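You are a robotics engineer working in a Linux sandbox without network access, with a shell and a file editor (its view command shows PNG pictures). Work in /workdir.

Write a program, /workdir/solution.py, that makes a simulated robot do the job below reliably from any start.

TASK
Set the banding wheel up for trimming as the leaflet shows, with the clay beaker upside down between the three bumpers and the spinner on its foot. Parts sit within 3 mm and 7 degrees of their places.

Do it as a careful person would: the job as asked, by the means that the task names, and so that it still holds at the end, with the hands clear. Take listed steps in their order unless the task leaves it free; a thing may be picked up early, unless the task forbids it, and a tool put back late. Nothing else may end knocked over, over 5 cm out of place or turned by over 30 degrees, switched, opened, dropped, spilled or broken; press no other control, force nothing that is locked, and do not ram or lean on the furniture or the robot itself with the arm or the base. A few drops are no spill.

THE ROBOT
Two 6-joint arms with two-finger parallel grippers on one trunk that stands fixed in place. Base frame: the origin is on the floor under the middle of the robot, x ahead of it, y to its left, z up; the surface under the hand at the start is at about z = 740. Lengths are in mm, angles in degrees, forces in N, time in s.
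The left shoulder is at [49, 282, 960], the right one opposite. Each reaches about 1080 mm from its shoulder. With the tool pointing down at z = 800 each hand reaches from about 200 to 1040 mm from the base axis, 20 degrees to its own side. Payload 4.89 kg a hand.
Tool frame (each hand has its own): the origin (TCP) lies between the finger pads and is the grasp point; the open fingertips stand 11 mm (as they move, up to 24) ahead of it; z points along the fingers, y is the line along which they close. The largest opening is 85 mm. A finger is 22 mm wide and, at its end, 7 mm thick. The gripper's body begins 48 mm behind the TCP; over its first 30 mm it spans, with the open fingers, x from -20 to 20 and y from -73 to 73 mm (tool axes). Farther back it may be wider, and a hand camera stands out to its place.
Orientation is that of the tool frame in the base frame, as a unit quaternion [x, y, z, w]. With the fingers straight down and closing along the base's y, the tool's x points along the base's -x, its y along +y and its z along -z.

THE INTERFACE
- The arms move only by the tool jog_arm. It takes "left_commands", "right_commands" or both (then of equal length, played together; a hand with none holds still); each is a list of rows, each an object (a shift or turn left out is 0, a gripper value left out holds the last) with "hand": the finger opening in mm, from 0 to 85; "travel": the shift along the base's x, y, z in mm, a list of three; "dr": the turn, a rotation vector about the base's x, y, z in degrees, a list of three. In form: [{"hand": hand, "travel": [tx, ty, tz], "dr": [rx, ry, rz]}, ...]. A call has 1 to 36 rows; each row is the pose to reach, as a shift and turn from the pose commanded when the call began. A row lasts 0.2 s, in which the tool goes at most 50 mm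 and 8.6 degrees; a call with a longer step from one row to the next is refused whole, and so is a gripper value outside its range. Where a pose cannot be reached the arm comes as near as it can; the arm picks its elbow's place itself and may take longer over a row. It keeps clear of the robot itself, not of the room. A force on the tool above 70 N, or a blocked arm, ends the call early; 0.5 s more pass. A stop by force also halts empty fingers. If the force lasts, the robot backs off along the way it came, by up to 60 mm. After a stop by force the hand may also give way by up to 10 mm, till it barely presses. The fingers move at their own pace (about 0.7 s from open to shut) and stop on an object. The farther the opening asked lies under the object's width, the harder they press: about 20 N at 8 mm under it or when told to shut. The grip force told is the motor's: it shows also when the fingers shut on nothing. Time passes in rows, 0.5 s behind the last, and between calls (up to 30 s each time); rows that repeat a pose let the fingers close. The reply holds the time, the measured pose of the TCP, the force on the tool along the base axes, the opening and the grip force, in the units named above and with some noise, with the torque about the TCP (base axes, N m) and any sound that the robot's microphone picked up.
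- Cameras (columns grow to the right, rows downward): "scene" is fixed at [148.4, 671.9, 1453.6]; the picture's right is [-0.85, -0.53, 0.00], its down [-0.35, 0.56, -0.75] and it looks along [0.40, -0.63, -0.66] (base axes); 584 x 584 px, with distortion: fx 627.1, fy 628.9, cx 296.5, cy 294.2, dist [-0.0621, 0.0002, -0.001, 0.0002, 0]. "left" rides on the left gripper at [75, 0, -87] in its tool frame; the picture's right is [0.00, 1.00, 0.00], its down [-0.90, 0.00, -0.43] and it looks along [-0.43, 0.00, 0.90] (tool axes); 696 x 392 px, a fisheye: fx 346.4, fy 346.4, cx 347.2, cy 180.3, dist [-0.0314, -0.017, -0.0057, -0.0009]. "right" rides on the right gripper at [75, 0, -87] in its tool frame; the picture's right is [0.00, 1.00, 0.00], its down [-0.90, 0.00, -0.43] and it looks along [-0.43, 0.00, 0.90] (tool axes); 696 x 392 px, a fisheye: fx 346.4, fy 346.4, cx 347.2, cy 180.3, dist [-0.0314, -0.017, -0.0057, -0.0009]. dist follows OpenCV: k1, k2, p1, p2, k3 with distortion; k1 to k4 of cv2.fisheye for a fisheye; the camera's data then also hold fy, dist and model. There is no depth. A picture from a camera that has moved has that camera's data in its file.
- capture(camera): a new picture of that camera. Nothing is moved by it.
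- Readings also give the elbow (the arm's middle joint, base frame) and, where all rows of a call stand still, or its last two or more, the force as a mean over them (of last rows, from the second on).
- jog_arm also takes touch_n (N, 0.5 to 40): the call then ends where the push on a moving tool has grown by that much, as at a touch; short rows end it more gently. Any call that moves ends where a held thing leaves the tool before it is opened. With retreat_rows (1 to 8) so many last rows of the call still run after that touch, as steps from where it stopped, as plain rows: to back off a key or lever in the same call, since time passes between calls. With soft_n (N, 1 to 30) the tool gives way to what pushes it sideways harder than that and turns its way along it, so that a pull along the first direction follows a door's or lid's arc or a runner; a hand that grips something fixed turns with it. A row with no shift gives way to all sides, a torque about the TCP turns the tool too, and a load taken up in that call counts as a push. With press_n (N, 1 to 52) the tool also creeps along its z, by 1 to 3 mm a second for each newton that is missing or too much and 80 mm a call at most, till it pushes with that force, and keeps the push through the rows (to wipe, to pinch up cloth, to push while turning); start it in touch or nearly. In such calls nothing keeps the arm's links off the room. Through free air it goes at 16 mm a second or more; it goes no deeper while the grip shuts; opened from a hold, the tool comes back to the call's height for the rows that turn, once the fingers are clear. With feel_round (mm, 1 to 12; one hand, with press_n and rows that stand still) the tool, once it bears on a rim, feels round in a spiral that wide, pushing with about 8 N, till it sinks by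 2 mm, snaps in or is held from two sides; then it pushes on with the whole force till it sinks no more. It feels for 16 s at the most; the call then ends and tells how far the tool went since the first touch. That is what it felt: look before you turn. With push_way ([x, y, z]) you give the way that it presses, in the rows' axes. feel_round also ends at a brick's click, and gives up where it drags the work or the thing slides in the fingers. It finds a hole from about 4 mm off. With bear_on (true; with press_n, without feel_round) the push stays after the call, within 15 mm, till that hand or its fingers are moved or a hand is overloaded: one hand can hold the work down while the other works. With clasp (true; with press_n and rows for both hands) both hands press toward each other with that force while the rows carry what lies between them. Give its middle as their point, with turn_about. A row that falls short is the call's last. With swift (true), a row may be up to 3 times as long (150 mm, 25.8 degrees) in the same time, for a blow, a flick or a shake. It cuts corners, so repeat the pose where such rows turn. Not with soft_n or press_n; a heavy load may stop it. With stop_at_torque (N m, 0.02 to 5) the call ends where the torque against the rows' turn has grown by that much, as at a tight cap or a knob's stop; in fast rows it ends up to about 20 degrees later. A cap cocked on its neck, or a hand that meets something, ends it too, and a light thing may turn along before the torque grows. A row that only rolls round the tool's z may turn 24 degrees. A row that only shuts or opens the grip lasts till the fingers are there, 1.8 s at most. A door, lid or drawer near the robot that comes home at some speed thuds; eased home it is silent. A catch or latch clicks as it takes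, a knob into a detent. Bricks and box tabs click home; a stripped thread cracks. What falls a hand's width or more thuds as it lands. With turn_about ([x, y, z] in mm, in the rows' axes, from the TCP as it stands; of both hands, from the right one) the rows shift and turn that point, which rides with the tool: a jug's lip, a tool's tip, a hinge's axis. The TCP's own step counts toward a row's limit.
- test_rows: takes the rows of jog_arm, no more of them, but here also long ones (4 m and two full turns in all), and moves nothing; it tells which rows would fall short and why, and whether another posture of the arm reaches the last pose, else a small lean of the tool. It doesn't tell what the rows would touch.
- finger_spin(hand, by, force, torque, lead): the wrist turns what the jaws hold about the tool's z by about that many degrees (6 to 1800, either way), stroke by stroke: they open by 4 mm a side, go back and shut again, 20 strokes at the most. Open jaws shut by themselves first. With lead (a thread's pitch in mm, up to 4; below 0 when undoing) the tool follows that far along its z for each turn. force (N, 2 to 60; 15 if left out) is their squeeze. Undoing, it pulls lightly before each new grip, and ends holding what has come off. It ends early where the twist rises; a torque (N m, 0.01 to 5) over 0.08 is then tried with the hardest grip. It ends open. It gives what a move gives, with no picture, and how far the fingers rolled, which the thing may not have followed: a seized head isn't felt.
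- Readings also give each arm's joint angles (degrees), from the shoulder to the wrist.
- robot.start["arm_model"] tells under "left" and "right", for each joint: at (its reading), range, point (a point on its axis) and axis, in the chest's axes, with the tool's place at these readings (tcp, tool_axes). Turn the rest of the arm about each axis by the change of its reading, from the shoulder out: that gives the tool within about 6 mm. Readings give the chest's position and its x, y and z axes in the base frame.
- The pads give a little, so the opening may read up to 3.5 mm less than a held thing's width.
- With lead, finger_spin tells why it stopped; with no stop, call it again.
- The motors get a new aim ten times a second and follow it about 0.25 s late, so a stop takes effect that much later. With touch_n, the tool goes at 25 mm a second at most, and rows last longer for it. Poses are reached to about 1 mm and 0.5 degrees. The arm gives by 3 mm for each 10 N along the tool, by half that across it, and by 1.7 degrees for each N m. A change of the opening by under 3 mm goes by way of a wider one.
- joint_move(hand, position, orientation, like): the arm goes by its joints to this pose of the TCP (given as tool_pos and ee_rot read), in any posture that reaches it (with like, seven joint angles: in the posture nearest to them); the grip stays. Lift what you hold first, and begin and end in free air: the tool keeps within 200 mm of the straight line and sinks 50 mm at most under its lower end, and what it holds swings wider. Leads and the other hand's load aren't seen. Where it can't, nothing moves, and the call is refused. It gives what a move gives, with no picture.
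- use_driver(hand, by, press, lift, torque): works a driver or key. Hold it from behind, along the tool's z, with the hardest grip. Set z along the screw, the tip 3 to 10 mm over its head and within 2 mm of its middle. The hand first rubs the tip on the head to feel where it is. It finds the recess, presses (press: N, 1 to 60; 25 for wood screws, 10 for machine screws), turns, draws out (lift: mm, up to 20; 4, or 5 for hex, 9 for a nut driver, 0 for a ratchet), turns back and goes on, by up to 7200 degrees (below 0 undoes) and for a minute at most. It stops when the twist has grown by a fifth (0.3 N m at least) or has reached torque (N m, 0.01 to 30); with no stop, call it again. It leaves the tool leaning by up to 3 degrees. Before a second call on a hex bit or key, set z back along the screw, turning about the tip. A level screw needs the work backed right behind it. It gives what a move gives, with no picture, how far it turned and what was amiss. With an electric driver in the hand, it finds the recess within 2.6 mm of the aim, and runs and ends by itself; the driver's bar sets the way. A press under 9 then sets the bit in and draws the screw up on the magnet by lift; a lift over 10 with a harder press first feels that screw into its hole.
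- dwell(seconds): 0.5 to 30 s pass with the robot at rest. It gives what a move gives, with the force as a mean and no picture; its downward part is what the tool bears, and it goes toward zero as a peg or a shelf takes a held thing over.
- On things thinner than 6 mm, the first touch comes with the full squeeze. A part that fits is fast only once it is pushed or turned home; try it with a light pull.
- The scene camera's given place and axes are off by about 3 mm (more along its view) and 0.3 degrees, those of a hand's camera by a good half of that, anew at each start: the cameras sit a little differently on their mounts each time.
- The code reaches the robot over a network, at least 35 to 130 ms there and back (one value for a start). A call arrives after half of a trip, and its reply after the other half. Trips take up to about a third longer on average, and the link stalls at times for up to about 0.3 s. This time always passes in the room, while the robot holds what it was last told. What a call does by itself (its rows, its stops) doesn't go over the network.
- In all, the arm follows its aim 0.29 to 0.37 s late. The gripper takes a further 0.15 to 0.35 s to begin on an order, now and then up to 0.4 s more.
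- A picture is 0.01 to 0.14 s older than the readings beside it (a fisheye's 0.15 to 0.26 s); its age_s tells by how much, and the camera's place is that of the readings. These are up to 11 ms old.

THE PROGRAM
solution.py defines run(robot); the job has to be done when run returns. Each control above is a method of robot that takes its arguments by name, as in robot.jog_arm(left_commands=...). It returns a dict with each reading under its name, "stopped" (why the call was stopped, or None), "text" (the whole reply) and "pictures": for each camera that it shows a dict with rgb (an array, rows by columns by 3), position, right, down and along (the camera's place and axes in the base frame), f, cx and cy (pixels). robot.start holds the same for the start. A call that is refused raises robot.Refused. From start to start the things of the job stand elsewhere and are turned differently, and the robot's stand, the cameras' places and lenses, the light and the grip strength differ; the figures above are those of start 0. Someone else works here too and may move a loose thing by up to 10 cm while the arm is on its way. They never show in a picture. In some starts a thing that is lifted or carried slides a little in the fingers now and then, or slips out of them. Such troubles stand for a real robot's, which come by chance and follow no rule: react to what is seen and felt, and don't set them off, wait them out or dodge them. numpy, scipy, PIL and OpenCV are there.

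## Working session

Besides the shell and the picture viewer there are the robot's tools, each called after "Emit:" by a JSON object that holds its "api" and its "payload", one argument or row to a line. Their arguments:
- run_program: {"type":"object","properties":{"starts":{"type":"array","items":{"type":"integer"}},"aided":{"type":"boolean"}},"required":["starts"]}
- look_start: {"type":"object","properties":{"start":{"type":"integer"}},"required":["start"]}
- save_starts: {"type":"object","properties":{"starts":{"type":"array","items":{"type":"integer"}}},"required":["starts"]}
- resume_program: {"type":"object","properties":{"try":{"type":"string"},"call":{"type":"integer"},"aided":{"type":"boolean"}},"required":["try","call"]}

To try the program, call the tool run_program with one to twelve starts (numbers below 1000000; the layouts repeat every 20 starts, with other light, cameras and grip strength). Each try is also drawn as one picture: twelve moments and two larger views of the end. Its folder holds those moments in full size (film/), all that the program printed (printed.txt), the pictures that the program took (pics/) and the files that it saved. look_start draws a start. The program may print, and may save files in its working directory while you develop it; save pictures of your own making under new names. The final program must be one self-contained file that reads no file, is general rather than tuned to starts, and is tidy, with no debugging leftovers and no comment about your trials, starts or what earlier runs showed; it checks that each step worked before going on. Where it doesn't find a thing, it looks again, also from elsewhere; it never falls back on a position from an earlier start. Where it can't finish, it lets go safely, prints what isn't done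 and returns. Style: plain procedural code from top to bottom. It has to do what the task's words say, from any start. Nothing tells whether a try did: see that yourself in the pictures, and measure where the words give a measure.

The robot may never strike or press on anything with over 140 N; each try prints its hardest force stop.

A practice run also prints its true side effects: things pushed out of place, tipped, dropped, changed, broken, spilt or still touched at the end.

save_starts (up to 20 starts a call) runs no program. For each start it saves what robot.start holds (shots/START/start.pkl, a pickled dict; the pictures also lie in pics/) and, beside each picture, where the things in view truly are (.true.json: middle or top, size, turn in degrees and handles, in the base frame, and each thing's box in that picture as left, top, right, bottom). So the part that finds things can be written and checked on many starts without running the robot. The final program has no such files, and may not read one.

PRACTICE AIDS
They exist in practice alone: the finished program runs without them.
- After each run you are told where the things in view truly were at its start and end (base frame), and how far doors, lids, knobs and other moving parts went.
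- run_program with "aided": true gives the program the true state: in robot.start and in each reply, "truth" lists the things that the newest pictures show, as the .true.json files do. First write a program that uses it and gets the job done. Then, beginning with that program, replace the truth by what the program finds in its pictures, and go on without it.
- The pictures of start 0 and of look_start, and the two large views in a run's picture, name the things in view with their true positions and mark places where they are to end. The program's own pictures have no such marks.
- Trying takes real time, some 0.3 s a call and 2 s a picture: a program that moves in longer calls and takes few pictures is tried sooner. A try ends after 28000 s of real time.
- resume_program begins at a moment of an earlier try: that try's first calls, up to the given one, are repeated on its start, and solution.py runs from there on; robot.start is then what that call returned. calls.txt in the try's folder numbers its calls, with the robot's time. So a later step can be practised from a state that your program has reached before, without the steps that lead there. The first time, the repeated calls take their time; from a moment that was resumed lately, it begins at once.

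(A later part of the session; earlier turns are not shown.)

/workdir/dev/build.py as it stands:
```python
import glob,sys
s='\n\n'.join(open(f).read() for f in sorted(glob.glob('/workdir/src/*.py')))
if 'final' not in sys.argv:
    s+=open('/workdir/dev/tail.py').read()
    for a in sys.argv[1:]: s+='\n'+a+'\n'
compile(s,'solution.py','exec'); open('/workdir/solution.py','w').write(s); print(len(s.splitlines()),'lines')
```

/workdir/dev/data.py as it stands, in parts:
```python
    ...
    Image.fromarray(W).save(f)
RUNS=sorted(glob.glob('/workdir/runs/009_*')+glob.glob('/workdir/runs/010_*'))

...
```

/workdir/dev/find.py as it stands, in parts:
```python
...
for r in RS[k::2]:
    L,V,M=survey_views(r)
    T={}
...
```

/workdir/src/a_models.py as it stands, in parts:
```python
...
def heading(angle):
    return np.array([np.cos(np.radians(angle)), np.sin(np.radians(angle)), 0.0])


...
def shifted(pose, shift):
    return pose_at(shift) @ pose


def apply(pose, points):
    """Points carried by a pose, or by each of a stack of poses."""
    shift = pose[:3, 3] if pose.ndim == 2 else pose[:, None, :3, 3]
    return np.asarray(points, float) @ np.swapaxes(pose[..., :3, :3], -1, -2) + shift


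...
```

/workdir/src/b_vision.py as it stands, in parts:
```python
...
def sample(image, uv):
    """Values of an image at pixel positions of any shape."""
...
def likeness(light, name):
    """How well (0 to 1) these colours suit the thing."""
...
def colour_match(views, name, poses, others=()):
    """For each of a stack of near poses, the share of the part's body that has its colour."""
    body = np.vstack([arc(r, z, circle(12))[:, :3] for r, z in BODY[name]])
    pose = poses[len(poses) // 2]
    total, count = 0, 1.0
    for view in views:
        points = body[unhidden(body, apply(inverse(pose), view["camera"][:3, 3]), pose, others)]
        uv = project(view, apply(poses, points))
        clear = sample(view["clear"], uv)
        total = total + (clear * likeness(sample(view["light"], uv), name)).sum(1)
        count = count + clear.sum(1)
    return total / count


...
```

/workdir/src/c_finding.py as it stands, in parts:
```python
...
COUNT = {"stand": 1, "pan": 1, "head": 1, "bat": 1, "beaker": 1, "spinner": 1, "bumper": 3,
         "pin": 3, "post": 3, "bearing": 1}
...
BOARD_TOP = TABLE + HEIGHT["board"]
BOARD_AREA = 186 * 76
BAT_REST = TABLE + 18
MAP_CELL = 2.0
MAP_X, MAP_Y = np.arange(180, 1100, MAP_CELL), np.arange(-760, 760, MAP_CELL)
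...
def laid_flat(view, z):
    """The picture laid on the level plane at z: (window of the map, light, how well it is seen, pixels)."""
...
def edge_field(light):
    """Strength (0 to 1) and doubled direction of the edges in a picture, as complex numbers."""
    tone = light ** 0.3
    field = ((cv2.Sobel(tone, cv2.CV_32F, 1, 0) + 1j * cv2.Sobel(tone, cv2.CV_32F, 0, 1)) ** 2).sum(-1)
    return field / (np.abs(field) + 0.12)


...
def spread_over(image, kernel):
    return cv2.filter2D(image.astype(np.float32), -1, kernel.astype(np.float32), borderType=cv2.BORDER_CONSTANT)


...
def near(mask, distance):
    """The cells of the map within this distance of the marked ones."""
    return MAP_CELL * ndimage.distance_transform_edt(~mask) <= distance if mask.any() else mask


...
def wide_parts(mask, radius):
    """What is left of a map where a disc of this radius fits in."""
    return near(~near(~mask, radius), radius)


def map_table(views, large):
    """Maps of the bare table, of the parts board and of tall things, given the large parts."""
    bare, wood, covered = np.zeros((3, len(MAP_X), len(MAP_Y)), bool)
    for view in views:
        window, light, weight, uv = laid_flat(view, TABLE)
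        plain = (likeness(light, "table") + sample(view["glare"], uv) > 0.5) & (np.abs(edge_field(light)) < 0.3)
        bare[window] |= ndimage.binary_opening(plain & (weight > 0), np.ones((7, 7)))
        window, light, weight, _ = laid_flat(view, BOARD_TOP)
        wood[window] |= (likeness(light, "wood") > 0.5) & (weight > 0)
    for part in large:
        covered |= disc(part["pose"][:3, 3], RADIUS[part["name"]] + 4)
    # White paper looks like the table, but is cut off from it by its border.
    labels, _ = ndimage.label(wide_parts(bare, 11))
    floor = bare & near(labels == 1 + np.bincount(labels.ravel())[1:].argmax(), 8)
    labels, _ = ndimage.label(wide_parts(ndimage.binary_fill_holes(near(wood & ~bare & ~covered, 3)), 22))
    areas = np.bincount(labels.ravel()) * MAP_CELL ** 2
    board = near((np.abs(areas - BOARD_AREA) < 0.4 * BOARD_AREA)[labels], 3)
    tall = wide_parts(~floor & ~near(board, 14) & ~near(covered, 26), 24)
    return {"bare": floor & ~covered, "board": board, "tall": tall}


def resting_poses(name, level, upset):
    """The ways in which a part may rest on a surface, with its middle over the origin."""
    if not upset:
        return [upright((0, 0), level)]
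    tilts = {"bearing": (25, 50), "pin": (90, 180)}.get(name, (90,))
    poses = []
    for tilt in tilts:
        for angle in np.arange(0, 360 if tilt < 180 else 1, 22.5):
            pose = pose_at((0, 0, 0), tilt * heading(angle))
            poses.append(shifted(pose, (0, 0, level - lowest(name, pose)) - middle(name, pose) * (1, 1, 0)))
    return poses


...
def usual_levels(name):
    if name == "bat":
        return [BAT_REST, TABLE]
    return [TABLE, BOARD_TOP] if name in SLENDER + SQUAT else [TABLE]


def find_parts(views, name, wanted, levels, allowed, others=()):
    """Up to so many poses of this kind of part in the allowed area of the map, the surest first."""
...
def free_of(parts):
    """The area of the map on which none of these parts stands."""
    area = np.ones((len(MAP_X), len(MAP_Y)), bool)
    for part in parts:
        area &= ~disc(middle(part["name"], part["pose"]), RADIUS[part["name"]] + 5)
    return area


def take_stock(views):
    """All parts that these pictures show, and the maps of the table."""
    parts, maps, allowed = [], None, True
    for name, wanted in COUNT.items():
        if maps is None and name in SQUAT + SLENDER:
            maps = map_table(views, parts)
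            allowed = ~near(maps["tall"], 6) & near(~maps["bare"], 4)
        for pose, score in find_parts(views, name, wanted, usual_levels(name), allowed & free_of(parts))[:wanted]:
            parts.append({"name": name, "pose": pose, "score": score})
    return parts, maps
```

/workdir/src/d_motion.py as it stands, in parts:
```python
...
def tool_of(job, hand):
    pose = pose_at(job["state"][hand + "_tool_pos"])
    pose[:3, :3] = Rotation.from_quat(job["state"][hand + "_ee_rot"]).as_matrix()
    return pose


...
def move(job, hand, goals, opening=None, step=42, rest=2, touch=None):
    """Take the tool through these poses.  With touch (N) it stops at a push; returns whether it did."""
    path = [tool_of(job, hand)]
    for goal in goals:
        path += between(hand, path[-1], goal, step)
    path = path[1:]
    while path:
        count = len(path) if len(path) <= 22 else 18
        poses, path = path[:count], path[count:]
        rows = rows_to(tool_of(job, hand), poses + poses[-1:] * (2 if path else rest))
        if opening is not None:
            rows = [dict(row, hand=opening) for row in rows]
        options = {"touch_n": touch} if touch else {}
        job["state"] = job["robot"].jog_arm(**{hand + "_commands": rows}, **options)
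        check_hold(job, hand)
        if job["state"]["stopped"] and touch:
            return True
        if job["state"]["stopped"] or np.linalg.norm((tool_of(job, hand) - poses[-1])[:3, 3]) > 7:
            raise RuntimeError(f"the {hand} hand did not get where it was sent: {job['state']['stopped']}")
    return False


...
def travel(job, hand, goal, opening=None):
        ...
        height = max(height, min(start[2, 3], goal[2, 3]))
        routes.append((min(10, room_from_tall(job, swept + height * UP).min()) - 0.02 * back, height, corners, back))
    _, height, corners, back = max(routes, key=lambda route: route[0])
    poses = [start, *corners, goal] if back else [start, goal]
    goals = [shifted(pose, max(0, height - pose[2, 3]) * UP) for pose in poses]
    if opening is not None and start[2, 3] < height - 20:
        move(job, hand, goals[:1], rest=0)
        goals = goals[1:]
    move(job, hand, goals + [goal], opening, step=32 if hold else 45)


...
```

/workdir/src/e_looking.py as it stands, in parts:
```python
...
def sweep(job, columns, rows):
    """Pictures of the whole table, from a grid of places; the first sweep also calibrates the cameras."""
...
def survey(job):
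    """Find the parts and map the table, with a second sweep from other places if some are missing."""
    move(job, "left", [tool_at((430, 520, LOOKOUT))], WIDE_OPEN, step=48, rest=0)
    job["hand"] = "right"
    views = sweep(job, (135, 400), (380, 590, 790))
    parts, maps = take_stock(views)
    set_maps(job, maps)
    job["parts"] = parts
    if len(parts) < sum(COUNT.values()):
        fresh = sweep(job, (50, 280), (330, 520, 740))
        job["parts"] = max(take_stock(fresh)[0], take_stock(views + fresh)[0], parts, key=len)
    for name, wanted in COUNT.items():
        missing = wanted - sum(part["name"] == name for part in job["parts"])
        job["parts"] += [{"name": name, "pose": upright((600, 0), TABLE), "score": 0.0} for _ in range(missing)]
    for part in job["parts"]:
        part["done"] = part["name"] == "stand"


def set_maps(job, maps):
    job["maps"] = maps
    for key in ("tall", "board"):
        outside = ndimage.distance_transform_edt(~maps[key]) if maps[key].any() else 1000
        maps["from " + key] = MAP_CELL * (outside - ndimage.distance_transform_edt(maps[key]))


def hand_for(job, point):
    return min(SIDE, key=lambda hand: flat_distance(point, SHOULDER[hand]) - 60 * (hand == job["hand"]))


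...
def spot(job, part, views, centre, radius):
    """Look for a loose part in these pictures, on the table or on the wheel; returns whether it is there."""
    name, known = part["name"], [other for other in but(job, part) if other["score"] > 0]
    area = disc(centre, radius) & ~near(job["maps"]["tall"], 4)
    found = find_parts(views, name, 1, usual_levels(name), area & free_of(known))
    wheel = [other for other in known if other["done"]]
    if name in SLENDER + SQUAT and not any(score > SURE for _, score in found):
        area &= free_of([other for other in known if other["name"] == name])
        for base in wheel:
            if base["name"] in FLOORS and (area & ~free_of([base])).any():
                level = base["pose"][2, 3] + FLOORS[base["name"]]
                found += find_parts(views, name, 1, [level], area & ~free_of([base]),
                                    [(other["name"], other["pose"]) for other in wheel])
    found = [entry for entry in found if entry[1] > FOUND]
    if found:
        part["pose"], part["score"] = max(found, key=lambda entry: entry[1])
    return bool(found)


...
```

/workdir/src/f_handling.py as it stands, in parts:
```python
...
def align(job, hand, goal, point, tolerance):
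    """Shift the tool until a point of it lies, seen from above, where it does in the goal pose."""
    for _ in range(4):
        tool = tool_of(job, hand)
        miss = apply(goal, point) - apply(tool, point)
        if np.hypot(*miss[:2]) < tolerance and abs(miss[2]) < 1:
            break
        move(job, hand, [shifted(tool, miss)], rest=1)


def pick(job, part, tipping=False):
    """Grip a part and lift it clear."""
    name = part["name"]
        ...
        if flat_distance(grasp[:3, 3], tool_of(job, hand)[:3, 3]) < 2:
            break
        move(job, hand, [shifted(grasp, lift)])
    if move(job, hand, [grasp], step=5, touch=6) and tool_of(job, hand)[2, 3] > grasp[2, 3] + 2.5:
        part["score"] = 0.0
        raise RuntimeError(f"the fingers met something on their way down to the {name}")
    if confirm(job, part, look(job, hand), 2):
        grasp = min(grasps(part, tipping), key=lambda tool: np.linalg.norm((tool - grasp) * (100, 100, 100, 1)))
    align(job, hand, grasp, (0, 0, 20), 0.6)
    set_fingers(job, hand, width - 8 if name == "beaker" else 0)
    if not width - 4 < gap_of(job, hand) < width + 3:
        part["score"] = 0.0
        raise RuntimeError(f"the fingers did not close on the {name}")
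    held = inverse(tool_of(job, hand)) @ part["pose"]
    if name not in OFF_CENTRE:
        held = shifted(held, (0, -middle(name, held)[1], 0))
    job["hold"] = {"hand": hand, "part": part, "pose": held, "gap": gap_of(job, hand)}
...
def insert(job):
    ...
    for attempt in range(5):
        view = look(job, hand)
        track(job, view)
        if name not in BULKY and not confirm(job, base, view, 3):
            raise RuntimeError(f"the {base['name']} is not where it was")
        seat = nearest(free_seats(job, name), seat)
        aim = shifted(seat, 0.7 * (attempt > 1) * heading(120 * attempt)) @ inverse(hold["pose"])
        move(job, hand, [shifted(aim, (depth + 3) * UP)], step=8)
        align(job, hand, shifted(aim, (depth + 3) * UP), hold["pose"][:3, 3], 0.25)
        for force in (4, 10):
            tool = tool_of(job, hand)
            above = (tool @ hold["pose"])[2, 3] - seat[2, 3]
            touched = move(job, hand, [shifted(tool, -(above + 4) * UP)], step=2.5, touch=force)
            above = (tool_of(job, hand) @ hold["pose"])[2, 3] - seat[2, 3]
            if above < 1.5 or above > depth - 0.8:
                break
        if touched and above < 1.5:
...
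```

View /tmp/a.png

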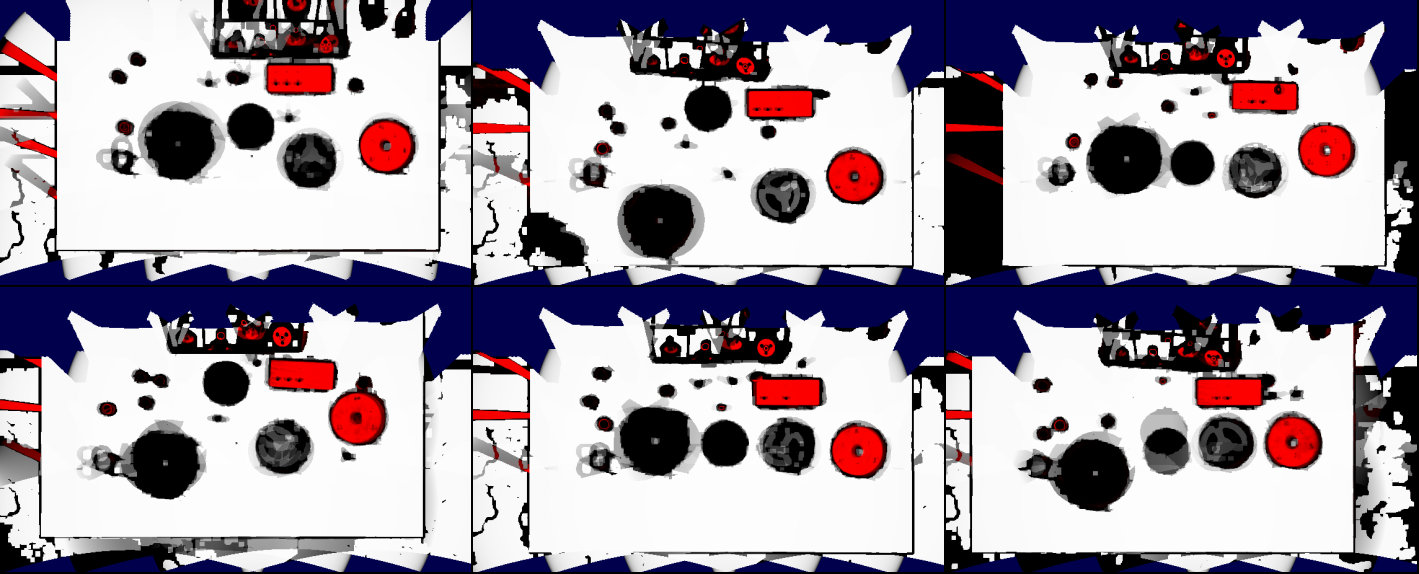

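```bash
cd /workdir && python3 - <<'EOF'
import re
def sub(f,a,b):
    s=open('src/'+f).read(); assert s.count(a)==1,(f,a,s.count(a)); open('src/'+f,'w').write(s.replace(a,b))
s=open('src/c_finding.py').read()
i=s.index('def map_table'); j=s.index('def resting_poses')
s=s[:i]+'''def outside_rectangle(x, y, angle, size):
    along, across = heading(angle), heading(angle + 90)
    return np.maximum(np.abs(x * along[0] + y * along[1]) - size[0] / 2,
                      np.abs(x * across[0] + y * across[1]) - size[1] / 2)


def best_rectangle(evidence, size):
    """The rectangle of this size in front of the robot whose border stands out most on a map."""
    half = int(np.hypot(*size) / 2 / MAP_CELL) + 10
    cells = MAP_CELL * np.arange(-half, half + 1)
    in_front = (MAP_X[:, None] > 300) & (np.abs(MAP_Y) < 500)
    tried = []
    for angle in range(0, 180, 2):
        outside = outside_rectangle(cells[:, None], cells, angle, size)
        scores = spread_over(evidence, (np.abs(outside) < 14) * -np.sign(outside)) * in_front
        tried.append((scores.max(), angle, *np.unravel_index(scores.argmax(), scores.shape)))
    _, angle, row, col = max(tried)
    return outside_rectangle(MAP_X[:, None] - MAP_X[row], MAP_Y - MAP_Y[col], angle, size) < 0


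def map_table(views, large):
    """Maps of the bare table, of the parts board and of tall things, given the large parts."""
    bare, busy, seen, wood, seen_high = np.zeros((5, len(MAP_X), len(MAP_Y)), np.float32)
    for view in views:
        window, light, weight, uv = laid_flat(view, TABLE)
        plain = (likeness(light, "table") + sample(view["glare"], uv) > 0.5) & (np.abs(edge_field(light)) < 0.3)
        plain = ndimage.binary_opening(plain, np.ones((7, 7)))
        bare[window] += weight * plain
        busy[window] += weight * ~plain
        seen[window] += weight
        window, light, weight, _ = laid_flat(view, BOARD_TOP)
        wood[window] += weight * likeness(light, "wood")
        seen_high[window] += weight
    covered = ~free_of(large)
    board = best_rectangle(wood / (seen_high + 0.02) * ~covered, BOARD_SIZE)
    leaflet = best_rectangle(busy / (seen + 0.02) * ~covered * ~board, LEAFLET_SIZE)
    bare = (bare > 0) & ~leaflet
    labels, _ = ndimage.label(wide_parts(bare, 11))
    floor = bare & near(labels == 1 + np.bincount(labels.ravel())[1:].argmax(), 8)
    tall = leaflet | wide_parts(~floor & ~leaflet & ~near(board, 14) & ~near(covered, 26), 24)
    maps = {"bare": floor & ~covered, "board": board, "tall": tall}
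    for key in ("board", "tall"):
        maps["from " + key] = MAP_CELL * (ndimage.distance_transform_edt(~maps[key]) - ndimage.distance_transform_edt(maps[key]))
    return maps


'''+s[j:]
s=s.replace('BOARD_AREA = 186 * 76\n','BOARD_SIZE, LEAFLET_SIZE = (200, 80), (430, 200)\n')
s=s.replace('''allowed = ~near(maps["tall"], 6) & near(~maps["bare"], 4)''','''allowed = ~maps["tall"] & near(~maps["bare"], 4)''')
open('src/c_finding.py','w').write(s)
s=open('src/e_looking.py').read()
i=s.index('def set_maps'); j=s.index('def hand_for'); s=s[:i]+s[j:]
s=s.replace('''    parts, maps = take_stock(views)
    set_maps(job, maps)
    job["parts"] = parts
    if len(parts) < sum(COUNT.values()):
        fresh = sweep(job, (50, 280), (330, 520, 740))
        job["parts"] = max(take_stock(fresh)[0], take_stock(views + fresh)[0], parts, key=len)
''','''    job["parts"], job["maps"] = stock = take_stock(views)
    if len(job["parts"]) < sum(COUNT.values()):
        fresh = sweep(job, (50, 280), (330, 520, 740))
        job["parts"], job["maps"] = max(take_stock(fresh), take_stock(views + fresh), stock, key=lambda stock: len(stock[0]))
''')
s=s.replace('~near(job["maps"]["tall"], 4)','~job["maps"]["tall"]')
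open('src/e_looking.py','w').write(s)
sub('b_vision.py','''    total, count = 0, 1.0
    for view in views:
        points = body''','''    total, count = np.ones(len(poses)), 1.0
    for view in views:
        points = body''')
sub('d_motion.py','[:3, 3]) > 7:','[:3, 3]) > 20:')
sub('d_motion.py','''    move(job, hand, goals + [goal], opening, step=32 if hold else 45)''','''    move(job, hand, goals, opening, step=32 if hold else 45)
    if np.linalg.norm((tool_of(job, hand) - goal)[:3, 3]) > 2:
        move(job, hand, [goal], step=25)''')
sub('f_handling.py','''    """Shift the tool until a point of it lies, seen from above, where it does in the goal pose."""
    for _ in range(4):
        tool = tool_of(job, hand)
        miss = apply(goal, point) - apply(tool, point)
        if np.hypot(*miss[:2]) < tolerance and abs(miss[2]) < 1:
            break
        move(job, hand, [shifted(tool, miss)], rest=1)
''','''    """Shift the tool until a point of it lies, seen from above, where it does in the goal pose.

    The arm ignores shifts under a millimetre, so each is made on the way up and down again.
    """
    for _ in range(3):
        tool = tool_of(job, hand)
        miss = apply(goal, point) - apply(tool, point)
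        if np.hypot(*miss[:2]) < tolerance and abs(miss[2]) < 1.2:
            break
        move(job, hand, [shifted(tool, miss + 3 * UP), shifted(tool, miss)], rest=1)
''')
sub('f_handling.py','align(job, hand, grasp, (0, 0, 20), 0.6)','align(job, hand, grasp, (0, 0, 20), 1.0)')
sub('f_handling.py','''hold["pose"][:3, 3], 0.25)''','''hold["pose"][:3, 3], 0.5)''')
EOF
cd dev; sed -i 's/L,V,M=survey_views(r)/L,V,M=survey_views(r); V=V[:12]; L=L[:12]/' find.py; python3 - <<'EOF'
s=open('data.py').read()
s=s.replace("glob.glob('/workdir/runs/010_*'))","glob.glob('/workdir/runs/010_*')+['/workdir/runs/012_start4'])")
open('data.py','w').write(s)
EOF
time bash findall.sh
```

```text
_start2 16s  stan:75, pan:72, head:83, bat:83, beak:80, spin:85, bump:95,92,61, pin:73,70,62, post:87,84,78, bear:66,
_start7 18s  stan:63, pan:65, head:78, bat:80, beak:48(d5 t0/0), spin:79, bump:83,77,56, pin:91,89,84, post:81,81,72, bear:66(d160 t55/49),
_start0 17s  stan:69, pan:55, head:85, bat:79, beak:65, spin:86, bump:94,92,90, pin:73,62,59, post:67,65,64, bear:80,
start15 14s  stan:73, pan:75, head:78, bat:83, beak:70, spin:78, bump:92,81,71, pin:88,82,80, post:77,75,69, bear:69,
start17 15s  stan:68, pan:68, head:79, bat:64, beak:62, spin:81, bump:84,83,80, pin:67,67,67, post:74,61,54, bear:78,
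start19 17s  stan:67, pan:65, head:77, bat:76, beak:69, spin:37, bump:71,69,64, pin:81,80,71, post:73,67,43, bear:62,
_start6 16s  stan:77, pan:50, head:51, bat:67, beak:64, spin:79, bump:93,91,89, pin:67,66,60, post:84,75,72, bear:77,
_start4 17s  stan:77, pan:76, head:87, bat:89, beak:79, spin:80, bump:95,94,93, pin:93,92,89, post:90,87,68, bear:76,
_start5 15s  stan:79, pan:73, head:84, bat:85, beak:77, spin:88, bump:92,91,91, pin:84,82,78, post:86,75,69, bear:83,
_start8 17s  stan:69, pan:70, head:86, bat:82, beak:45(d4 t0/0), spin:73, bump:80,80,77, pin:81,67,63, post:78,63,59, bear:53,
start14 15s  stan:80, pan:72, head:85, bat:89, beak:79, spin:70, bump:91,88,77, pin:78,73,66, post:87,83,79, bear:80,
start16 15s  stan:33, pan:73, head:86, bat:88, beak:70, spin:89, bump:90,89,80, pin:86,84,69, post:87,81,48(d134 t90/0), bear:71,
start18 15s  stan:72, pan:59, head:77, bat:86, beak:70, spin:64, bump:92,75,72, pin:81,68,64, post:84,62,46, bear:74,
_start3 16s  stan:73, pan:71, head:85, bat:88, beak:72, spin:85, bump:94,93,90, pin:91,89,65, post:88,84,83, bear:61(d189 t51/0),
_start9 15s  stan:74, pan:74, head:85, bat:88, beak:77, spin:75, bump:93,80,68, pin:83,67,67, post:91,84,82, bear:69,
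real	2m23.084s
user	4m17.250s
sys	0m0.858s
```

View /tmp/a.png

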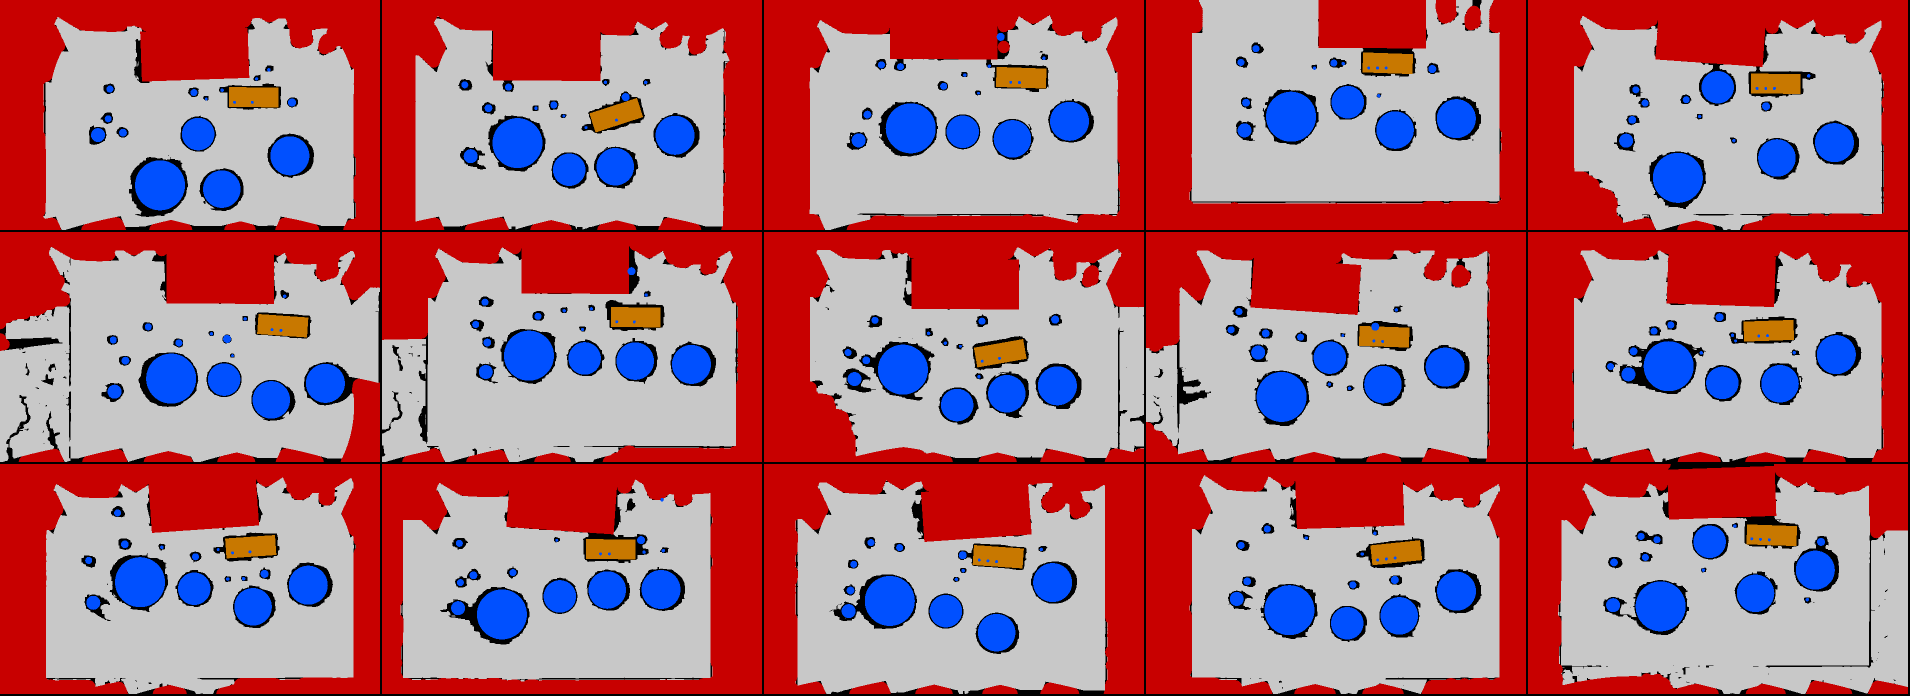

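```bash
cd /workdir && cat > dev/ed.py <<'EOF'
def sub(f,a,b):
    import glob; f=glob.glob('/workdir/src/'+f+'*')[0]
    s=open(f).read(); assert s.count(a)==1,(f,a,s.count(a)); open(f,'w').write(s.replace(a,b))
def cut(f,a,b,new):
    import glob; f=glob.glob('/workdir/src/'+f+'*')[0]
    s=open(f).read(); i=s.index(a); j=s.index(b,i) if b else len(s); open(f,'w').write(s[:i]+new+s[j:])
EOF
cd dev && python3 - <<'EOF'
from ed import *
sub('c','''        for pose, score in find_parts(views, name, wanted, usual_levels(name), allowed & free_of(parts))[:wanted]:
            parts.append({"name": name, "pose": pose, "score": score})
''','''        for pose, score in find_parts(views, name, wanted, usual_levels(name), allowed & free_of(parts))[:wanted]:
            parts.append({"name": name, "pose": pose, "score": score})
    # The room's floor may look like the table; only the stretch on which parts stand is sure to be table.
    taken = ~free_of(parts) | maps["board"]
    maps["bare"] &= np.outer(*[ndimage.binary_fill_holes(taken.any(axis)) for axis in (1, 0)])
''')
EOF
cd ..; python3 dev/build.py
```

```text
1409 lines
```

Emit:
{"api": "run_program", "payload": {
  "starts": [0,3,4],
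  "aided": true
}}

```text
start 0: the program ran to its end; ended at 769 s after 480 calls; force stops 0; side effects: bw pin is still touched; picture: runs/015_start0/film.png
truly, at the start (base frame, mm): wheel stand middle [563.0, -33.0, 781.0], turned -97.0 degrees; splash pan middle [358.0, 119.0, 768.0], turned -179.0 degrees; thrust bearing middle [689.0, -409.0, 746.0], turned -60.0 degrees; banding wheel head middle [343.0, -128.0, 756.0], turned 168.0 degrees; wheel bat middle [476.0, -400.0, 763.0], turned -73.0 degrees; bat pin middle [690.0, -180.0, 758.0], turned -90.0 degrees; centring post middle [784.0, -266.0, 761.0], turned 36.0 degrees; rubber bumper middle [729.0, -16.0, 748.0], turned -137.0 degrees; bat pin middle [704.0, -65.0, 752.0], turned 172.0 degrees; centring post middle [821.0, -316.0, 761.0], turned 159.0 degrees; rubber bumper middle [743.0, 319.0, 748.0], turned 149.0 degrees; bat pin middle [690.0, -250.0, 758.0], turned -90.0 degrees; centring post middle [739.0, -129.0, 761.0], turned -66.0 degrees; rubber bumper middle [624.0, 326.0, 748.0], turned -88.0 degrees; clay beaker middle [558.0, 367.0, 773.0], turned -77.0 degrees; trimming spinner middle [568.0, 267.0, 747.0], turned -132.0 degrees
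truly, at the end (base frame, mm): splash pan middle [563.0, -33.0, 788.0], turned 166.0 degrees; banding wheel head middle [563.0, -34.0, 818.0], turned -180.0 degrees; wheel bat middle [476.0, -400.0, 763.0], turned -73.0 degrees; bat pin middle [508.0, -3.0, 837.0], turned -73.0 degrees; centring post middle [784.0, -266.0, 761.0], turned 36.0 degrees; rubber bumper middle [729.0, -16.0, 748.0], turned -137.0 degrees; bat pin middle [580.0, 19.0, 770.0], turned -51.0 degrees; centring post middle [821.0, -316.0, 761.0], turned 159.0 degrees; rubber bumper middle [743.0, 319.0, 748.0], turned 149.0 degrees; bat pin middle [683.0, 82.0, 773.0], turned 70.0 degrees; centring post middle [739.0, -129.0, 761.0], turned -66.0 degrees; rubber bumper middle [624.0, 326.0, 748.0], turned -88.0 degrees; clay beaker middle [558.0, 367.0, 773.0], turned -77.0 degrees; trimming spinner middle [568.0, 267.0, 747.0], turned -132.0 degrees; leaflet middle [884.0, -2.0, 873.0], turned -87.0 degrees; bat rest middle [476.0, -400.0, 749.0], turned -73.0 degrees
Trying again: the bearing does not go into its seat
Trying again: the pin does not show in its seat
Trying again: the pin does not show in its seat
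Trying again: the pin cannot be made out from close by
Trying again: the pin is not where it was
Trying again: the pin does not go into its seat
Trying again: the pin did not reach the table
Trying again: the pin did not reach the table
Traceback (most recent call last):
  File "solution.py", line 1407, in run
    try: _run(robot)
         ~~~~^^^^^^^
  File "solution.py", line 1342, in run
    recover(job)
    ~~~~~~~^^^^^
  File "solution.py", line 1378, in g
    try: r=f(*a,**k)
           ~^^^^^^^^
  File "solution.py", line 1321, in recover
    set_down(job)
    ~~~~~~~~^^^^^
  File "solution.py", line 1378, in g
    try: r=f(*a,**k)
           ~^^^^^^^^
  File "solution.py", line 1184, in set_down
    raise RuntimeError(f"the {name} did not reach the table")
RuntimeError: the pin did not reach the table

start 3: the program ran to its end; ended at 808 s after 491 calls; force stops 0; side effects: none; picture: runs/015_start3/film.png
truly, at the start (base frame, mm): wheel stand middle [572.0, -35.0, 781.0], turned -107.0 degrees; splash pan middle [586.0, 173.0, 768.0], turned -89.0 degrees; thrust bearing middle [807.0, -310.0, 761.0], turned -180.0 degrees; banding wheel head middle [544.0, -235.0, 756.0], turned 71.0 degrees; wheel bat middle [614.0, -463.0, 763.0], turned -82.0 degrees; bat pin middle [726.0, -99.0, 752.0], turned -8.0 degrees; centring post middle [866.0, -361.0, 761.0], turned 149.0 degrees; rubber bumper middle [754.0, 40.0, 748.0], turned 33.0 degrees; bat pin middle [770.0, -228.0, 758.0], turned -91.0 degrees; centring post middle [799.0, -44.0, 761.0], turned -158.0 degrees; rubber bumper middle [833.0, 213.0, 748.0], turned -113.0 degrees; bat pin middle [769.0, -263.0, 758.0], turned -91.0 degrees; centring post middle [835.0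, -142.0, 761.0], turned -172.0 degrees; rubber bumper middle [840.0, 289.0, 748.0], turned -110.0 degrees; clay beaker middle [538.0, 381.0, 773.0], turned -102.0 degrees; trimming spinner middle [641.0, 346.0, 747.0], turned -143.0 degrees
truly, at the end (base frame, mm): wheel stand middle [571.0, -36.0, 781.0], turned -107.0 degrees; splash pan middle [570.0, -36.0, 788.0], turned -100.0 degrees; thrust bearing middle [571.0, -35.0, 796.0], turned -133.0 degrees; banding wheel head middle [571.0, -36.0, 818.0], turned 137.0 degrees; wheel bat middle [614.0, -463.0, 763.0], turned -82.0 degrees; bat pin middle [565.0, 42.0, 770.0], turned -91.0 degrees; centring post middle [866.0, -361.0, 761.0], turned 149.0 degrees; rubber bumper middle [754.0, 40.0, 748.0], turned 33.0 degrees; bat pin middle [605.0, 31.0, 770.0], turned 70.0 degrees; centring post middle [799.0, -44.0, 761.0], turned -158.0 degrees; rubber bumper middle [833.0, 213.0, 748.0], turned -113.0 degrees; bat pin middle [553.0, 24.0, 837.0], turned -41.0 degrees; centring post middle [835.0, -142.0, 761.0], turned -172.0 degrees; rubber bumper middle [840.0, 289.0, 748.0], turned -110.0 degrees; clay beaker middle [538.0, 381.0, 773.0], turned -102.0 degrees; trimming spinner middle [641.0, 346.0, 747.0], turned -143.0 degrees
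Trying again: the pin does not show in its seat
Trying again: the pin does not show in its seat
Trying again: the pin is not where it was
Trying again: the pin is not where it was
Trying again: the pin is not where it was
Trying again: the pin is not where it was
Trying again: the pin is not where it was
Trying again: the pin is not where it was
Not done: pin, pin, bat, post, post, post, bumper, bumper, bumper, beaker, spinner

start 4: the program ran to its end; ended at 236 s after 138 calls; force stops 0; side effects: bw head is still touched; picture: runs/015_start4/film.png
truly, at the start (base frame, mm): wheel stand middle [690.0, -48.0, 781.0], turned -43.0 degrees; splash pan middle [633.0, 180.0, 768.0], turned -96.0 degrees; thrust bearing middle [823.0, -386.0, 746.0], turned -85.0 degrees; banding wheel head middle [579.0, -238.0, 756.0], turned -89.0 degrees; wheel bat middle [625.0, -483.0, 763.0], turned -75.0 degrees; bat pin middle [827.0, -132.0, 758.0], turned -90.0 degrees; centring post middle [827.0, 86.0, 761.0], turned 111.0 degrees; rubber bumper middle [847.0, 8.0, 748.0], turned -90.0 degrees; bat pin middle [827.0, -167.0, 758.0], turned -90.0 degrees; centring post middle [845.0, -30.0, 761.0], turned -74.0 degrees; rubber bumper middle [905.0, 320.0, 748.0], turned -15.0 degrees; bat pin middle [827.0, -202.0, 758.0], turned -90.0 degrees; centring post middle [716.0, -172.0, 761.0], turned -125.0 degrees; rubber bumper middle [850.0, 380.0, 748.0], turned -107.0 degrees; clay beaker middle [578.0, 365.0, 773.0], turned -102.0 degrees; trimming spinner middle [689.0, 359.0, 747.0], turned -62.0 degrees
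truly, at the end (base frame, mm): wheel stand middle [632.0, -77.0, 781.0], turned -39.0 degrees; splash pan middle [632.0, -76.0, 788.0], turned -105.0 degrees; thrust bearing middle [632.0, -76.0, 796.0], turned -51.0 degrees; banding wheel head middle [623.0, -86.0, 925.0], turned -135.0 degrees; wheel bat middle [625.0, -483.0, 763.0], turned -75.0 degrees; bat pin middle [827.0, -132.0, 758.0], turned -90.0 degrees; centring post middle [827.0, 86.0, 761.0], turned 111.0 degrees; rubber bumper middle [847.0, 8.0, 748.0], turned -90.0 degrees; bat pin middle [827.0, -167.0, 758.0], turned -90.0 degrees; centring post middle [845.0, -30.0, 761.0], turned -74.0 degrees; rubber bumper middle [905.0, 320.0, 748.0], turned -15.0 degrees; bat pin middle [827.0, -202.0, 758.0], turned -90.0 degrees; centring post middle [716.0, -172.0, 761.0], turned -125.0 degrees; rubber bumper middle [850.0, 380.0, 748.0], turned -107.0 degrees; clay beaker middle [578.0, 365.0, 773.0], turned -102.0 degrees; trimming spinner middle [689.0, 359.0, 747.0], turned -62.0 degrees
Trying again: the head does not go into its seat
Trying again: there is no free spot for the head
Trying again: there is no free spot for the head
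Trying again: there is no free spot for the head
Trying again: there is no free spot for the head
Trying again: there is no free spot for the head
Traceback (most recent call last):
  File "solution.py", line 1407, in run
    try: _run(robot)
         ~~~~^^^^^^^
  File "solution.py", line 1342, in run
    recover(job)
    ~~~~~~~^^^^^
  File "solution.py", line 1378, in g
    try: r=f(*a,**k)
           ~^^^^^^^^
  File "solution.py", line 1321, in recover
    set_down(job)
    ~~~~~~~~^^^^^
  File "solution.py", line 1378, in g
    try: r=f(*a,**k)
           ~^^^^^^^^
  File "solution.py", line 1177, in set_down
    raise RuntimeError(f"there is no free spot for the {name}")
RuntimeError: there is no free spot for the head
```

```bash
cd /workdir && cat > dev/tr.sh <<'EOF'
# usage: tr.sh RUN from_time to_time [grep -v pattern]
awk -v a=$2 -v b=$3 '$1+0>=a && $1+0<=b' /workdir/runs/$1/trace.txt | grep -v -E "${4:-rated_grasps|travel}" | sed -E 's/stopped in row [0-9]+ \([a-z]+ hand\):.*//; s/, /,/g; s/ +/ /g' | cut -c1-170
EOF
grep -n "========" runs/015_start3/trace.txt; bash dev/tr.sh 015_start3 150 420 | head -90
```

```text
19:  33.5  fit_part ======== pan cpu 19
48: 106.0  fit_part ======== bearing cpu 21
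81: 161.0  fit_part ======== head cpu 22
105: 202.3  fit_part ======== pin cpu 23
125: 228.3  fit_part ======== pin cpu 23
146: 262.5  fit_part ======== pin cpu 24
164: 288.9  fit_part ======== pin cpu 25
197: 372.3  fit_part ======== pin cpu 38
277: 636.9  fit_part ======== pin cpu 77
309: 715.8  fit_part ======== pin cpu 87
328: 744.3  fit_part ======== pin cpu 91
347: 773.7  fit_part ======== pin cpu 96
 151.0 align: [-0.41,-0.15,-0.73] aim [571.16,-36.83,826.0]
 152.8 move: touch=4 -> True at [570.0,-36.7,843.2] foot [572.41,-35.59,816.84] F[3.5,1.7,-2.0] gap 31.4 
 156.6 move: touch=10 -> True at [570.0,-37.1,816.4] foot [572.38,-35.89,790.05] F[1.0,-0.1,1.5] gap 31.4 
 156.6 let_go 
 161.0 confirm: #27 True bearing@[572.6,-36.6,796.0] t0 s0.56 ERR[0.6,-0.6,0.0] T0
 161.0 fit_part ======== head cpu 22
 163.2 confirm: #28 True stand@[570.6,-36.5,781.6] t0 s0.60 ERR[-1.4,-1.5,0.6] T0
 163.2 pick head@[543.2,-235.2,756.0] t0 s0.84 ERR[-0.8,-0.2,0.0] T0 dyaw0.2
 168.0 confirm: #29 True head@[543.9,-234.8,756.0] t0 s0.86 ERR[-0.1,0.2,0.0] T0 dyaw0.1
 169.5 confirm: #30 True head@[544.0,-234.8,756.0] t0 s0.88 ERR[0.0,0.2,0.0] T0 dyaw0.1
 171.9 move: touch=6 -> False at [532.7,-228.7,782.7] foot F[-0.7,-0.2,4.0] gap 63.8 
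 171.9 confirm: #31 True head@[544.2,-233.6,756.0] t0 s0.62 ERR[0.2,0.4,-1.0] T2 dyaw0.1
 176.2 align: [-0.51,-0.96,-0.78] aim [532.82,-229.7,760.43]
 178.7 track: #32 head@[543.3,-235.5,780.5] t0 s0.91 ERR[0.3,-0.5,0.5] T0 dyaw0.0 in hand [-12.65,0.03,34.95] axis [-0.2,0.1] gap 53.0
 178.7 pick: head@[543.3,-235.5,780.5] t0 s0.91 ERR[0.3,-0.5,0.5] T0 dyaw0.0
 178.7 insert 
 182.0 track: #33 head@[570.7,-35.8,855.5] t0 s0.89 ERR[-0.3,0.2,0.5] T0 dyaw-0.4 in hand [-12.6,-0.03,34.92] axis [-0.3,0.1] gap 53.0
 186.4 align: [0.25,-0.11,0.6] aim [570.65,-36.54,826.0]
 188.8 move: touch=4 -> True at [559.7,-43.0,842.3] foot [570.79,-36.33,807.5] F[1.7,1.8,-4.2] gap 52.4 
 190.8 move: touch=10 -> False at [559.8,-42.9,837.4] foot [571.1,-36.18,802.68] F[2.6,0.9,3.3] gap 52.4 
 192.9 track: #34 head@[570.6,-36.1,852.3] t2 s0.92 ERR[-0.4,-0.1,0.3] T3 dyaw0.1 in hand [-14.27,-0.01,34.93] axis [1.7,0.1] gap 52.4
 194.7 align: [-0.28,-0.31,0.11] aim [570.65,-36.54,826.0]
 197.8 move: touch=4 -> True at [560.5,-42.7,837.6] foot [572.0,-35.96,802.3] F[0.3,0.4,-2.6] gap 52.1 
 197.8 let_go 
 202.3 confirm: #35 True head@[572.1,-35.9,818.0] t0 s0.93 ERR[0.1,0.1,0.0] T0 dyaw0.1
 202.3 fit_part ======== pin cpu 23
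 202.3 pick pin@[725.9,-99.5,752.5] t0 s0.70 ERR[-0.1,-0.5,0.5] T0
 207.0 confirm: #36 True pin@[726.1,-99.1,752.5] t0 s0.74 ERR[0.1,-0.1,0.5] T0
 209.7 move: touch=6 -> False at [725.4,-98.6,776.1] foot F[-0.3,-0.5,0.8] gap 29.7 
 209.7 confirm: #37 True pin@[726.3,-99.0,752.5] t0 s0.74 ERR[0.3,0.0,0.5] T0
 211.1 align: [-0.39,0.39,-0.6] aim [726.34,-98.96,756.5]
 214.6 track: #38 pin@[726.5,-99.0,775.9] t0 s0.29 ERR[0.5,0.0,-0.1] T0 in hand [-0.07,0.02,36.9] axis [0.2,-0.2] gap 11.9
 214.6 pick: pin@[726.5,-99.0,775.9] t0 s0.29 ERR[0.5,0.0,-0.1] T0
 214.6 insert 
 218.1 track: #39 pin@[575.0,29.0,854.3] t22 s0.35 ERR[2.0,2.0,-8.7] T0 in hand [-7.14,0.11,44.69] axis [22.1,-0.2] gap 11.9
 218.1 confirm: #39 True head@[572.0,-35.7,818.0] t0 s0.97 ERR[0.0,0.3,0.0] T0 dyaw0.1
 219.9 align: [-0.33,-0.16,-0.21] aim [571.86,27.3,837.0]
 222.3 move: touch=4 -> True at [580.8,33.1,866.2] foot [571.49,27.96,822.21] F[-0.3,0.8,2.0] gap 11.9 
 222.3 let_go 
 226.7 confirm: #40 False pin@[571.9,27.3,837.5] t0 s0.35 ERR[-4.1,-19.7,67.5] T90
 226.7 !! fit_part RuntimeError('the pin does not show in its seat')
 226.7 recover 
 228.3 fit_part ======== pin cpu 23
 228.3 pick pin@[769.7,-228.3,758.5] t0 s0.95 ERR[-0.3,-0.3,0.5] T0
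 233.4 confirm: #41 True pin@[770.3,-227.9,758.5] t0 s0.84 ERR[0.3,0.1,0.5] T0
 234.8 confirm: #42 True pin@[770.2,-227.6,758.5] t0 s0.86 ERR[0.2,0.4,0.5] T0
 237.4 move: touch=6 -> False at [770.5,-228.1,780.9] foot F[-0.4,-0.3,-0.2] gap 29.8 
 237.4 confirm: #43 True pin@[769.9,-227.7,758.5] t0 s0.76 ERR[-0.1,0.3,0.5] T0
 238.9 align: [-0.3,-0.45,-1.1] aim [769.88,-227.66,762.5]
 242.1 track: #44 pin@[770.4,-227.4,780.9] t0 s0.34 ERR[0.4,0.6,-0.1] T0 in hand [0.48,-0.12,37.6] axis [-0.0,0.1] gap 11.5
 242.1 pick: pin@[770.4,-227.4,780.9] t0 s0.34 ERR[0.4,0.6,-0.1] T0
 242.1 insert 
 247.7 track: #45 pin@[573.7,29.7,853.6] t23 s0.47 ERR[2.7,1.7,-8.4] T1 in hand [-6.75,-0.01,45.24] axis [22.3,0.0] gap 11.5
 247.7 confirm: #45 True head@[572.3,-35.8,818.0] t0 s0.97 ERR[0.3,0.2,0.0] T0 dyaw0.4
 253.8 align: [0.09,-0.5,-0.21] aim [571.94,27.18,837.0]
 256.3 move: touch=4 -> True at [580.7,34.0,866.9] foot [571.08,28.37,822.54] F[0.5,-0.2,1.3] gap 11.5 
 256.3 let_go 
 260.9 confirm: #46 True pin@[575.9,30.7,837.5] t0 s0.43 ERR[-5.1,-3.3,-2.5] T91
 260.9 !! fit_part RuntimeError('the pin does not show in its seat')
 260.9 recover 
 262.5 fit_part ======== pin cpu 24
 262.5 pick pin@[769.0,-263.3,758.5] t0 s0.92 ERR[-0.0,-0.3,0.5] T0
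 267.6 confirm: #47 True pin@[769.6,-262.8,758.5] t0 s0.74 ERR[0.6,0.2,0.5] T0
 270.2 move: touch=6 -> False at [768.8,-263.9,782.3] foot F[0.1,-0.5,0.7] gap 29.7 
 270.2 confirm: #48 True pin@[769.7,-262.7,758.5] t0 s0.57 ERR[0.7,0.3,0.5] T0
 271.6 align: [0.15,-0.13,-0.0] aim [769.71,-262.71,762.5]
 274.9 track: #49 pin@[769.6,-262.6,783.4] t0 s0.45 ERR[0.6,0.4,0.4] T0 in hand [-0.08,-0.11,36.4] axis [0.2,0.4] gap 12.2
 274.9 pick: pin@[769.6,-262.6,783.4] t0 s0.45 ERR[0.6,0.4,0.4] T0
 274.9 insert 
 280.5 track: #50 pin@[571.6,26.4,856.5] t20 s0.33 ERR[-0.4,-0.6,-6.5] T0 in hand [-3.25,-0.16,42.15] axis [19.3,0.4] gap 12.2
 280.5 confirm: #50 True head@[572.3,-36.1,818.0] t0 s0.96 ERR[0.3,-0.1,0.0] T0 dyaw-0.5
 282.4 align: [-0.23,0.0,0.97] aim [570.68,26.88,837.0]
 284.6 move: touch=4 -> True at [580.4,32.5,866.1] foot [570.71,26.75,825.36] F[-0.2,0.4,-1.3] gap 12.2 
 284.6 let_go 
 288.9 confirm: #51 True pin@[570.0,27.0,837.5] t0 s0.86 ERR[0.0,-0.0,0.5] T0
 288.9 fit_part ======== pin cpu 25
 288.9 inspect pin@[571.9,27.3,837.5] t0 s0.00 ERR[1.9,0.3,0.5] T0
 288.9 search pin@[571.9,27.3,837.5] t0 s0.00 ERR[1.9,0.3,0.5] T0
 298.4 spot: #54 False pin@[571.9,27.3,837.5] t0 s0.00 ERR[1.9,0.3,0.5] T0
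 344.3 spot: #66 True pin@[610.3,24.5,769.0] t90 s0.50 ERR[-6.7,-9.5,-1.0] T90
 344.3 search: pin@[610.3,24.5,769.0] t90 s0.50 ERR[-6.7,-9.5,-1.0] T90
 362.5 spot: #68 True pin@[618.2,38.0,769.0] t90 s0.51 ERR[1.2,4.0,-1.0] T90
 362.5 inspect: pin@[618.2,38.0,769.0] t90 s0.51 ERR[1.2,4.0,-1.0] T90
 362.5 pick pin@[618.2,38.0,769.0] t90 s0.51 ERR[1.2,4.0,-1.0] T90
 368.5 confirm: #69 True pin@[615.9,36.4,769.0] t90 s0.46 ERR[-1.1,1.4,3.0] T90
 369.9 confirm: #70 False pin@[615.9,36.4,769.0] t90 s0.46 ERR[-1.1,1.4,2.0] T90
 369.9 !! pick RuntimeError('the pin is not where it was')
 369.9 recover 
 372.3 fit_part ======== pin cpu 38
 372.3 inspect pin@[575.9,30.7,837.5] t0 s0.00 ERR[15.9,4.7,-0.5] T0
```

```bash
cd /workdir && bash dev/tr.sh 015_start4 150 240 | tail -42
```

```text
 190.1 move: touch=6 -> True at [574.2,-246.2,781.5] foot F[0.5,0.8,-1.0] gap 63.0 
 190.1 confirm: #36 True head@[579.6,-236.3,756.0] t0 s0.50 ERR[0.6,0.7,-1.0] T2 dyaw-0.2
 190.1 align: [-0.2,-0.66,-1.07] aim [573.95,-246.84,760.43]
 193.7 track: #37 head@[578.3,-238.9,781.0] t24 s0.67 ERR[0.3,0.1,0.0] T24 dyaw-4.5 in hand [-1.87,-0.28,40.34] axis [-23.4,0.7] gap 53.6
 193.7 pick: head@[578.3,-238.9,781.0] t24 s0.67 ERR[0.3,0.1,0.0] T24 dyaw-4.5
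 193.7 insert 
 198.6 track: #38 head@[621.2,-87.0,851.9] t12 s0.53 ERR[-0.8,0.0,-2.1] T10 dyaw-0.9 in hand [3.94,-0.09,40.62] axis [-33.8,0.1] gap 53.2
 200.3 align: [-0.19,-0.07,-0.05] aim [623.34,-86.87,826.0]
 201.8 move: touch=4 -> True at [603.6,-92.6,855.8] foot [623.7,-87.11,820.71] F[-0.2,0.1,-2.4] gap 53.2 
 203.3 move: touch=10 -> True at [603.6,-92.5,855.6] foot [623.77,-87.0,820.55] F[-0.5,1.0,-3.3] gap 53.2 
 204.9 track: #39 head@[624.4,-87.2,859.9] t6 s0.49 ERR[-0.6,-0.2,2.9] T3 dyaw-0.3 in hand [-1.09,-0.11,37.33] axis [-28.7,0.2] gap 53.2
 207.9 align: [-0.11,-0.38,-0.8] aim [623.34,-86.87,826.0]
 209.0 move: touch=4 -> True at [603.7,-91.7,857.9] foot [622.88,-86.62,826.26] F[-0.3,0.0,-2.2] gap 53.2 
 210.5 track: #40 head@[623.5,-86.3,851.5] t1 s0.94 ERR[-0.5,-0.3,0.5] T1 dyaw-0.1 in hand [0.11,0.01,40.31] axis [-28.1,0.1] gap 53.2
 213.4 align: [0.07,-0.25,-0.25] aim [622.99,-87.47,826.0]
 214.8 move: touch=4 -> True at [603.8,-92.7,858.2] foot [622.81,-87.42,823.05] F[0.1,-0.2,-3.4] gap 53.2 
 216.3 track: #41 head@[622.4,-87.5,854.9] t1 s0.95 ERR[-0.6,0.5,-0.1] T1 dyaw0.4 in hand [-0.33,0.04,40.49] axis [-27.2,0.0] gap 53.2
 219.2 align: [-0.19,0.19,-0.32] aim [624.04,-86.87,826.0]
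 220.6 move: touch=4 -> True at [605.0,-92.4,858.9] foot [623.61,-87.18,823.32] F[-0.2,0.4,-1.9] gap 53.2 
 222.1 track: #42 head@[624.1,-87.1,854.4] t0 s0.95 ERR[0.1,-0.1,0.4] T0 dyaw-0.0 in hand [-0.48,0.06,40.58] axis [-26.9,0.0] gap 53.2
 223.8 align: [0.2,-0.27,-0.11] aim [622.99,-86.26,826.0]
 225.2 move: touch=4 -> True at [603.9,-90.9,858.6] foot [622.83,-85.59,823.1] F[0.0,0.3,-3.2] gap 53.2 
 226.7 !! insert RuntimeError('the head does not go into its seat')
 226.7 recover 
 228.9 set_down 
 228.9 !! set_down RuntimeError('there is no free spot for the head')
 228.9 recover 
 230.3 set_down 
 230.3 !! set_down RuntimeError('there is no free spot for the head')
 230.3 recover 
 231.7 set_down 
 231.7 !! set_down RuntimeError('there is no free spot for the head')
 231.7 recover 
 233.1 set_down 
 233.1 !! set_down RuntimeError('there is no free spot for the head')
 233.1 recover 
 234.5 set_down 
 234.5 !! set_down RuntimeError('there is no free spot for the head')
 234.5 recover 
 235.8 set_down 
 235.8 !! set_down RuntimeError('there is no free spot for the head')
 235.8 Traceback (most recent call last):
```

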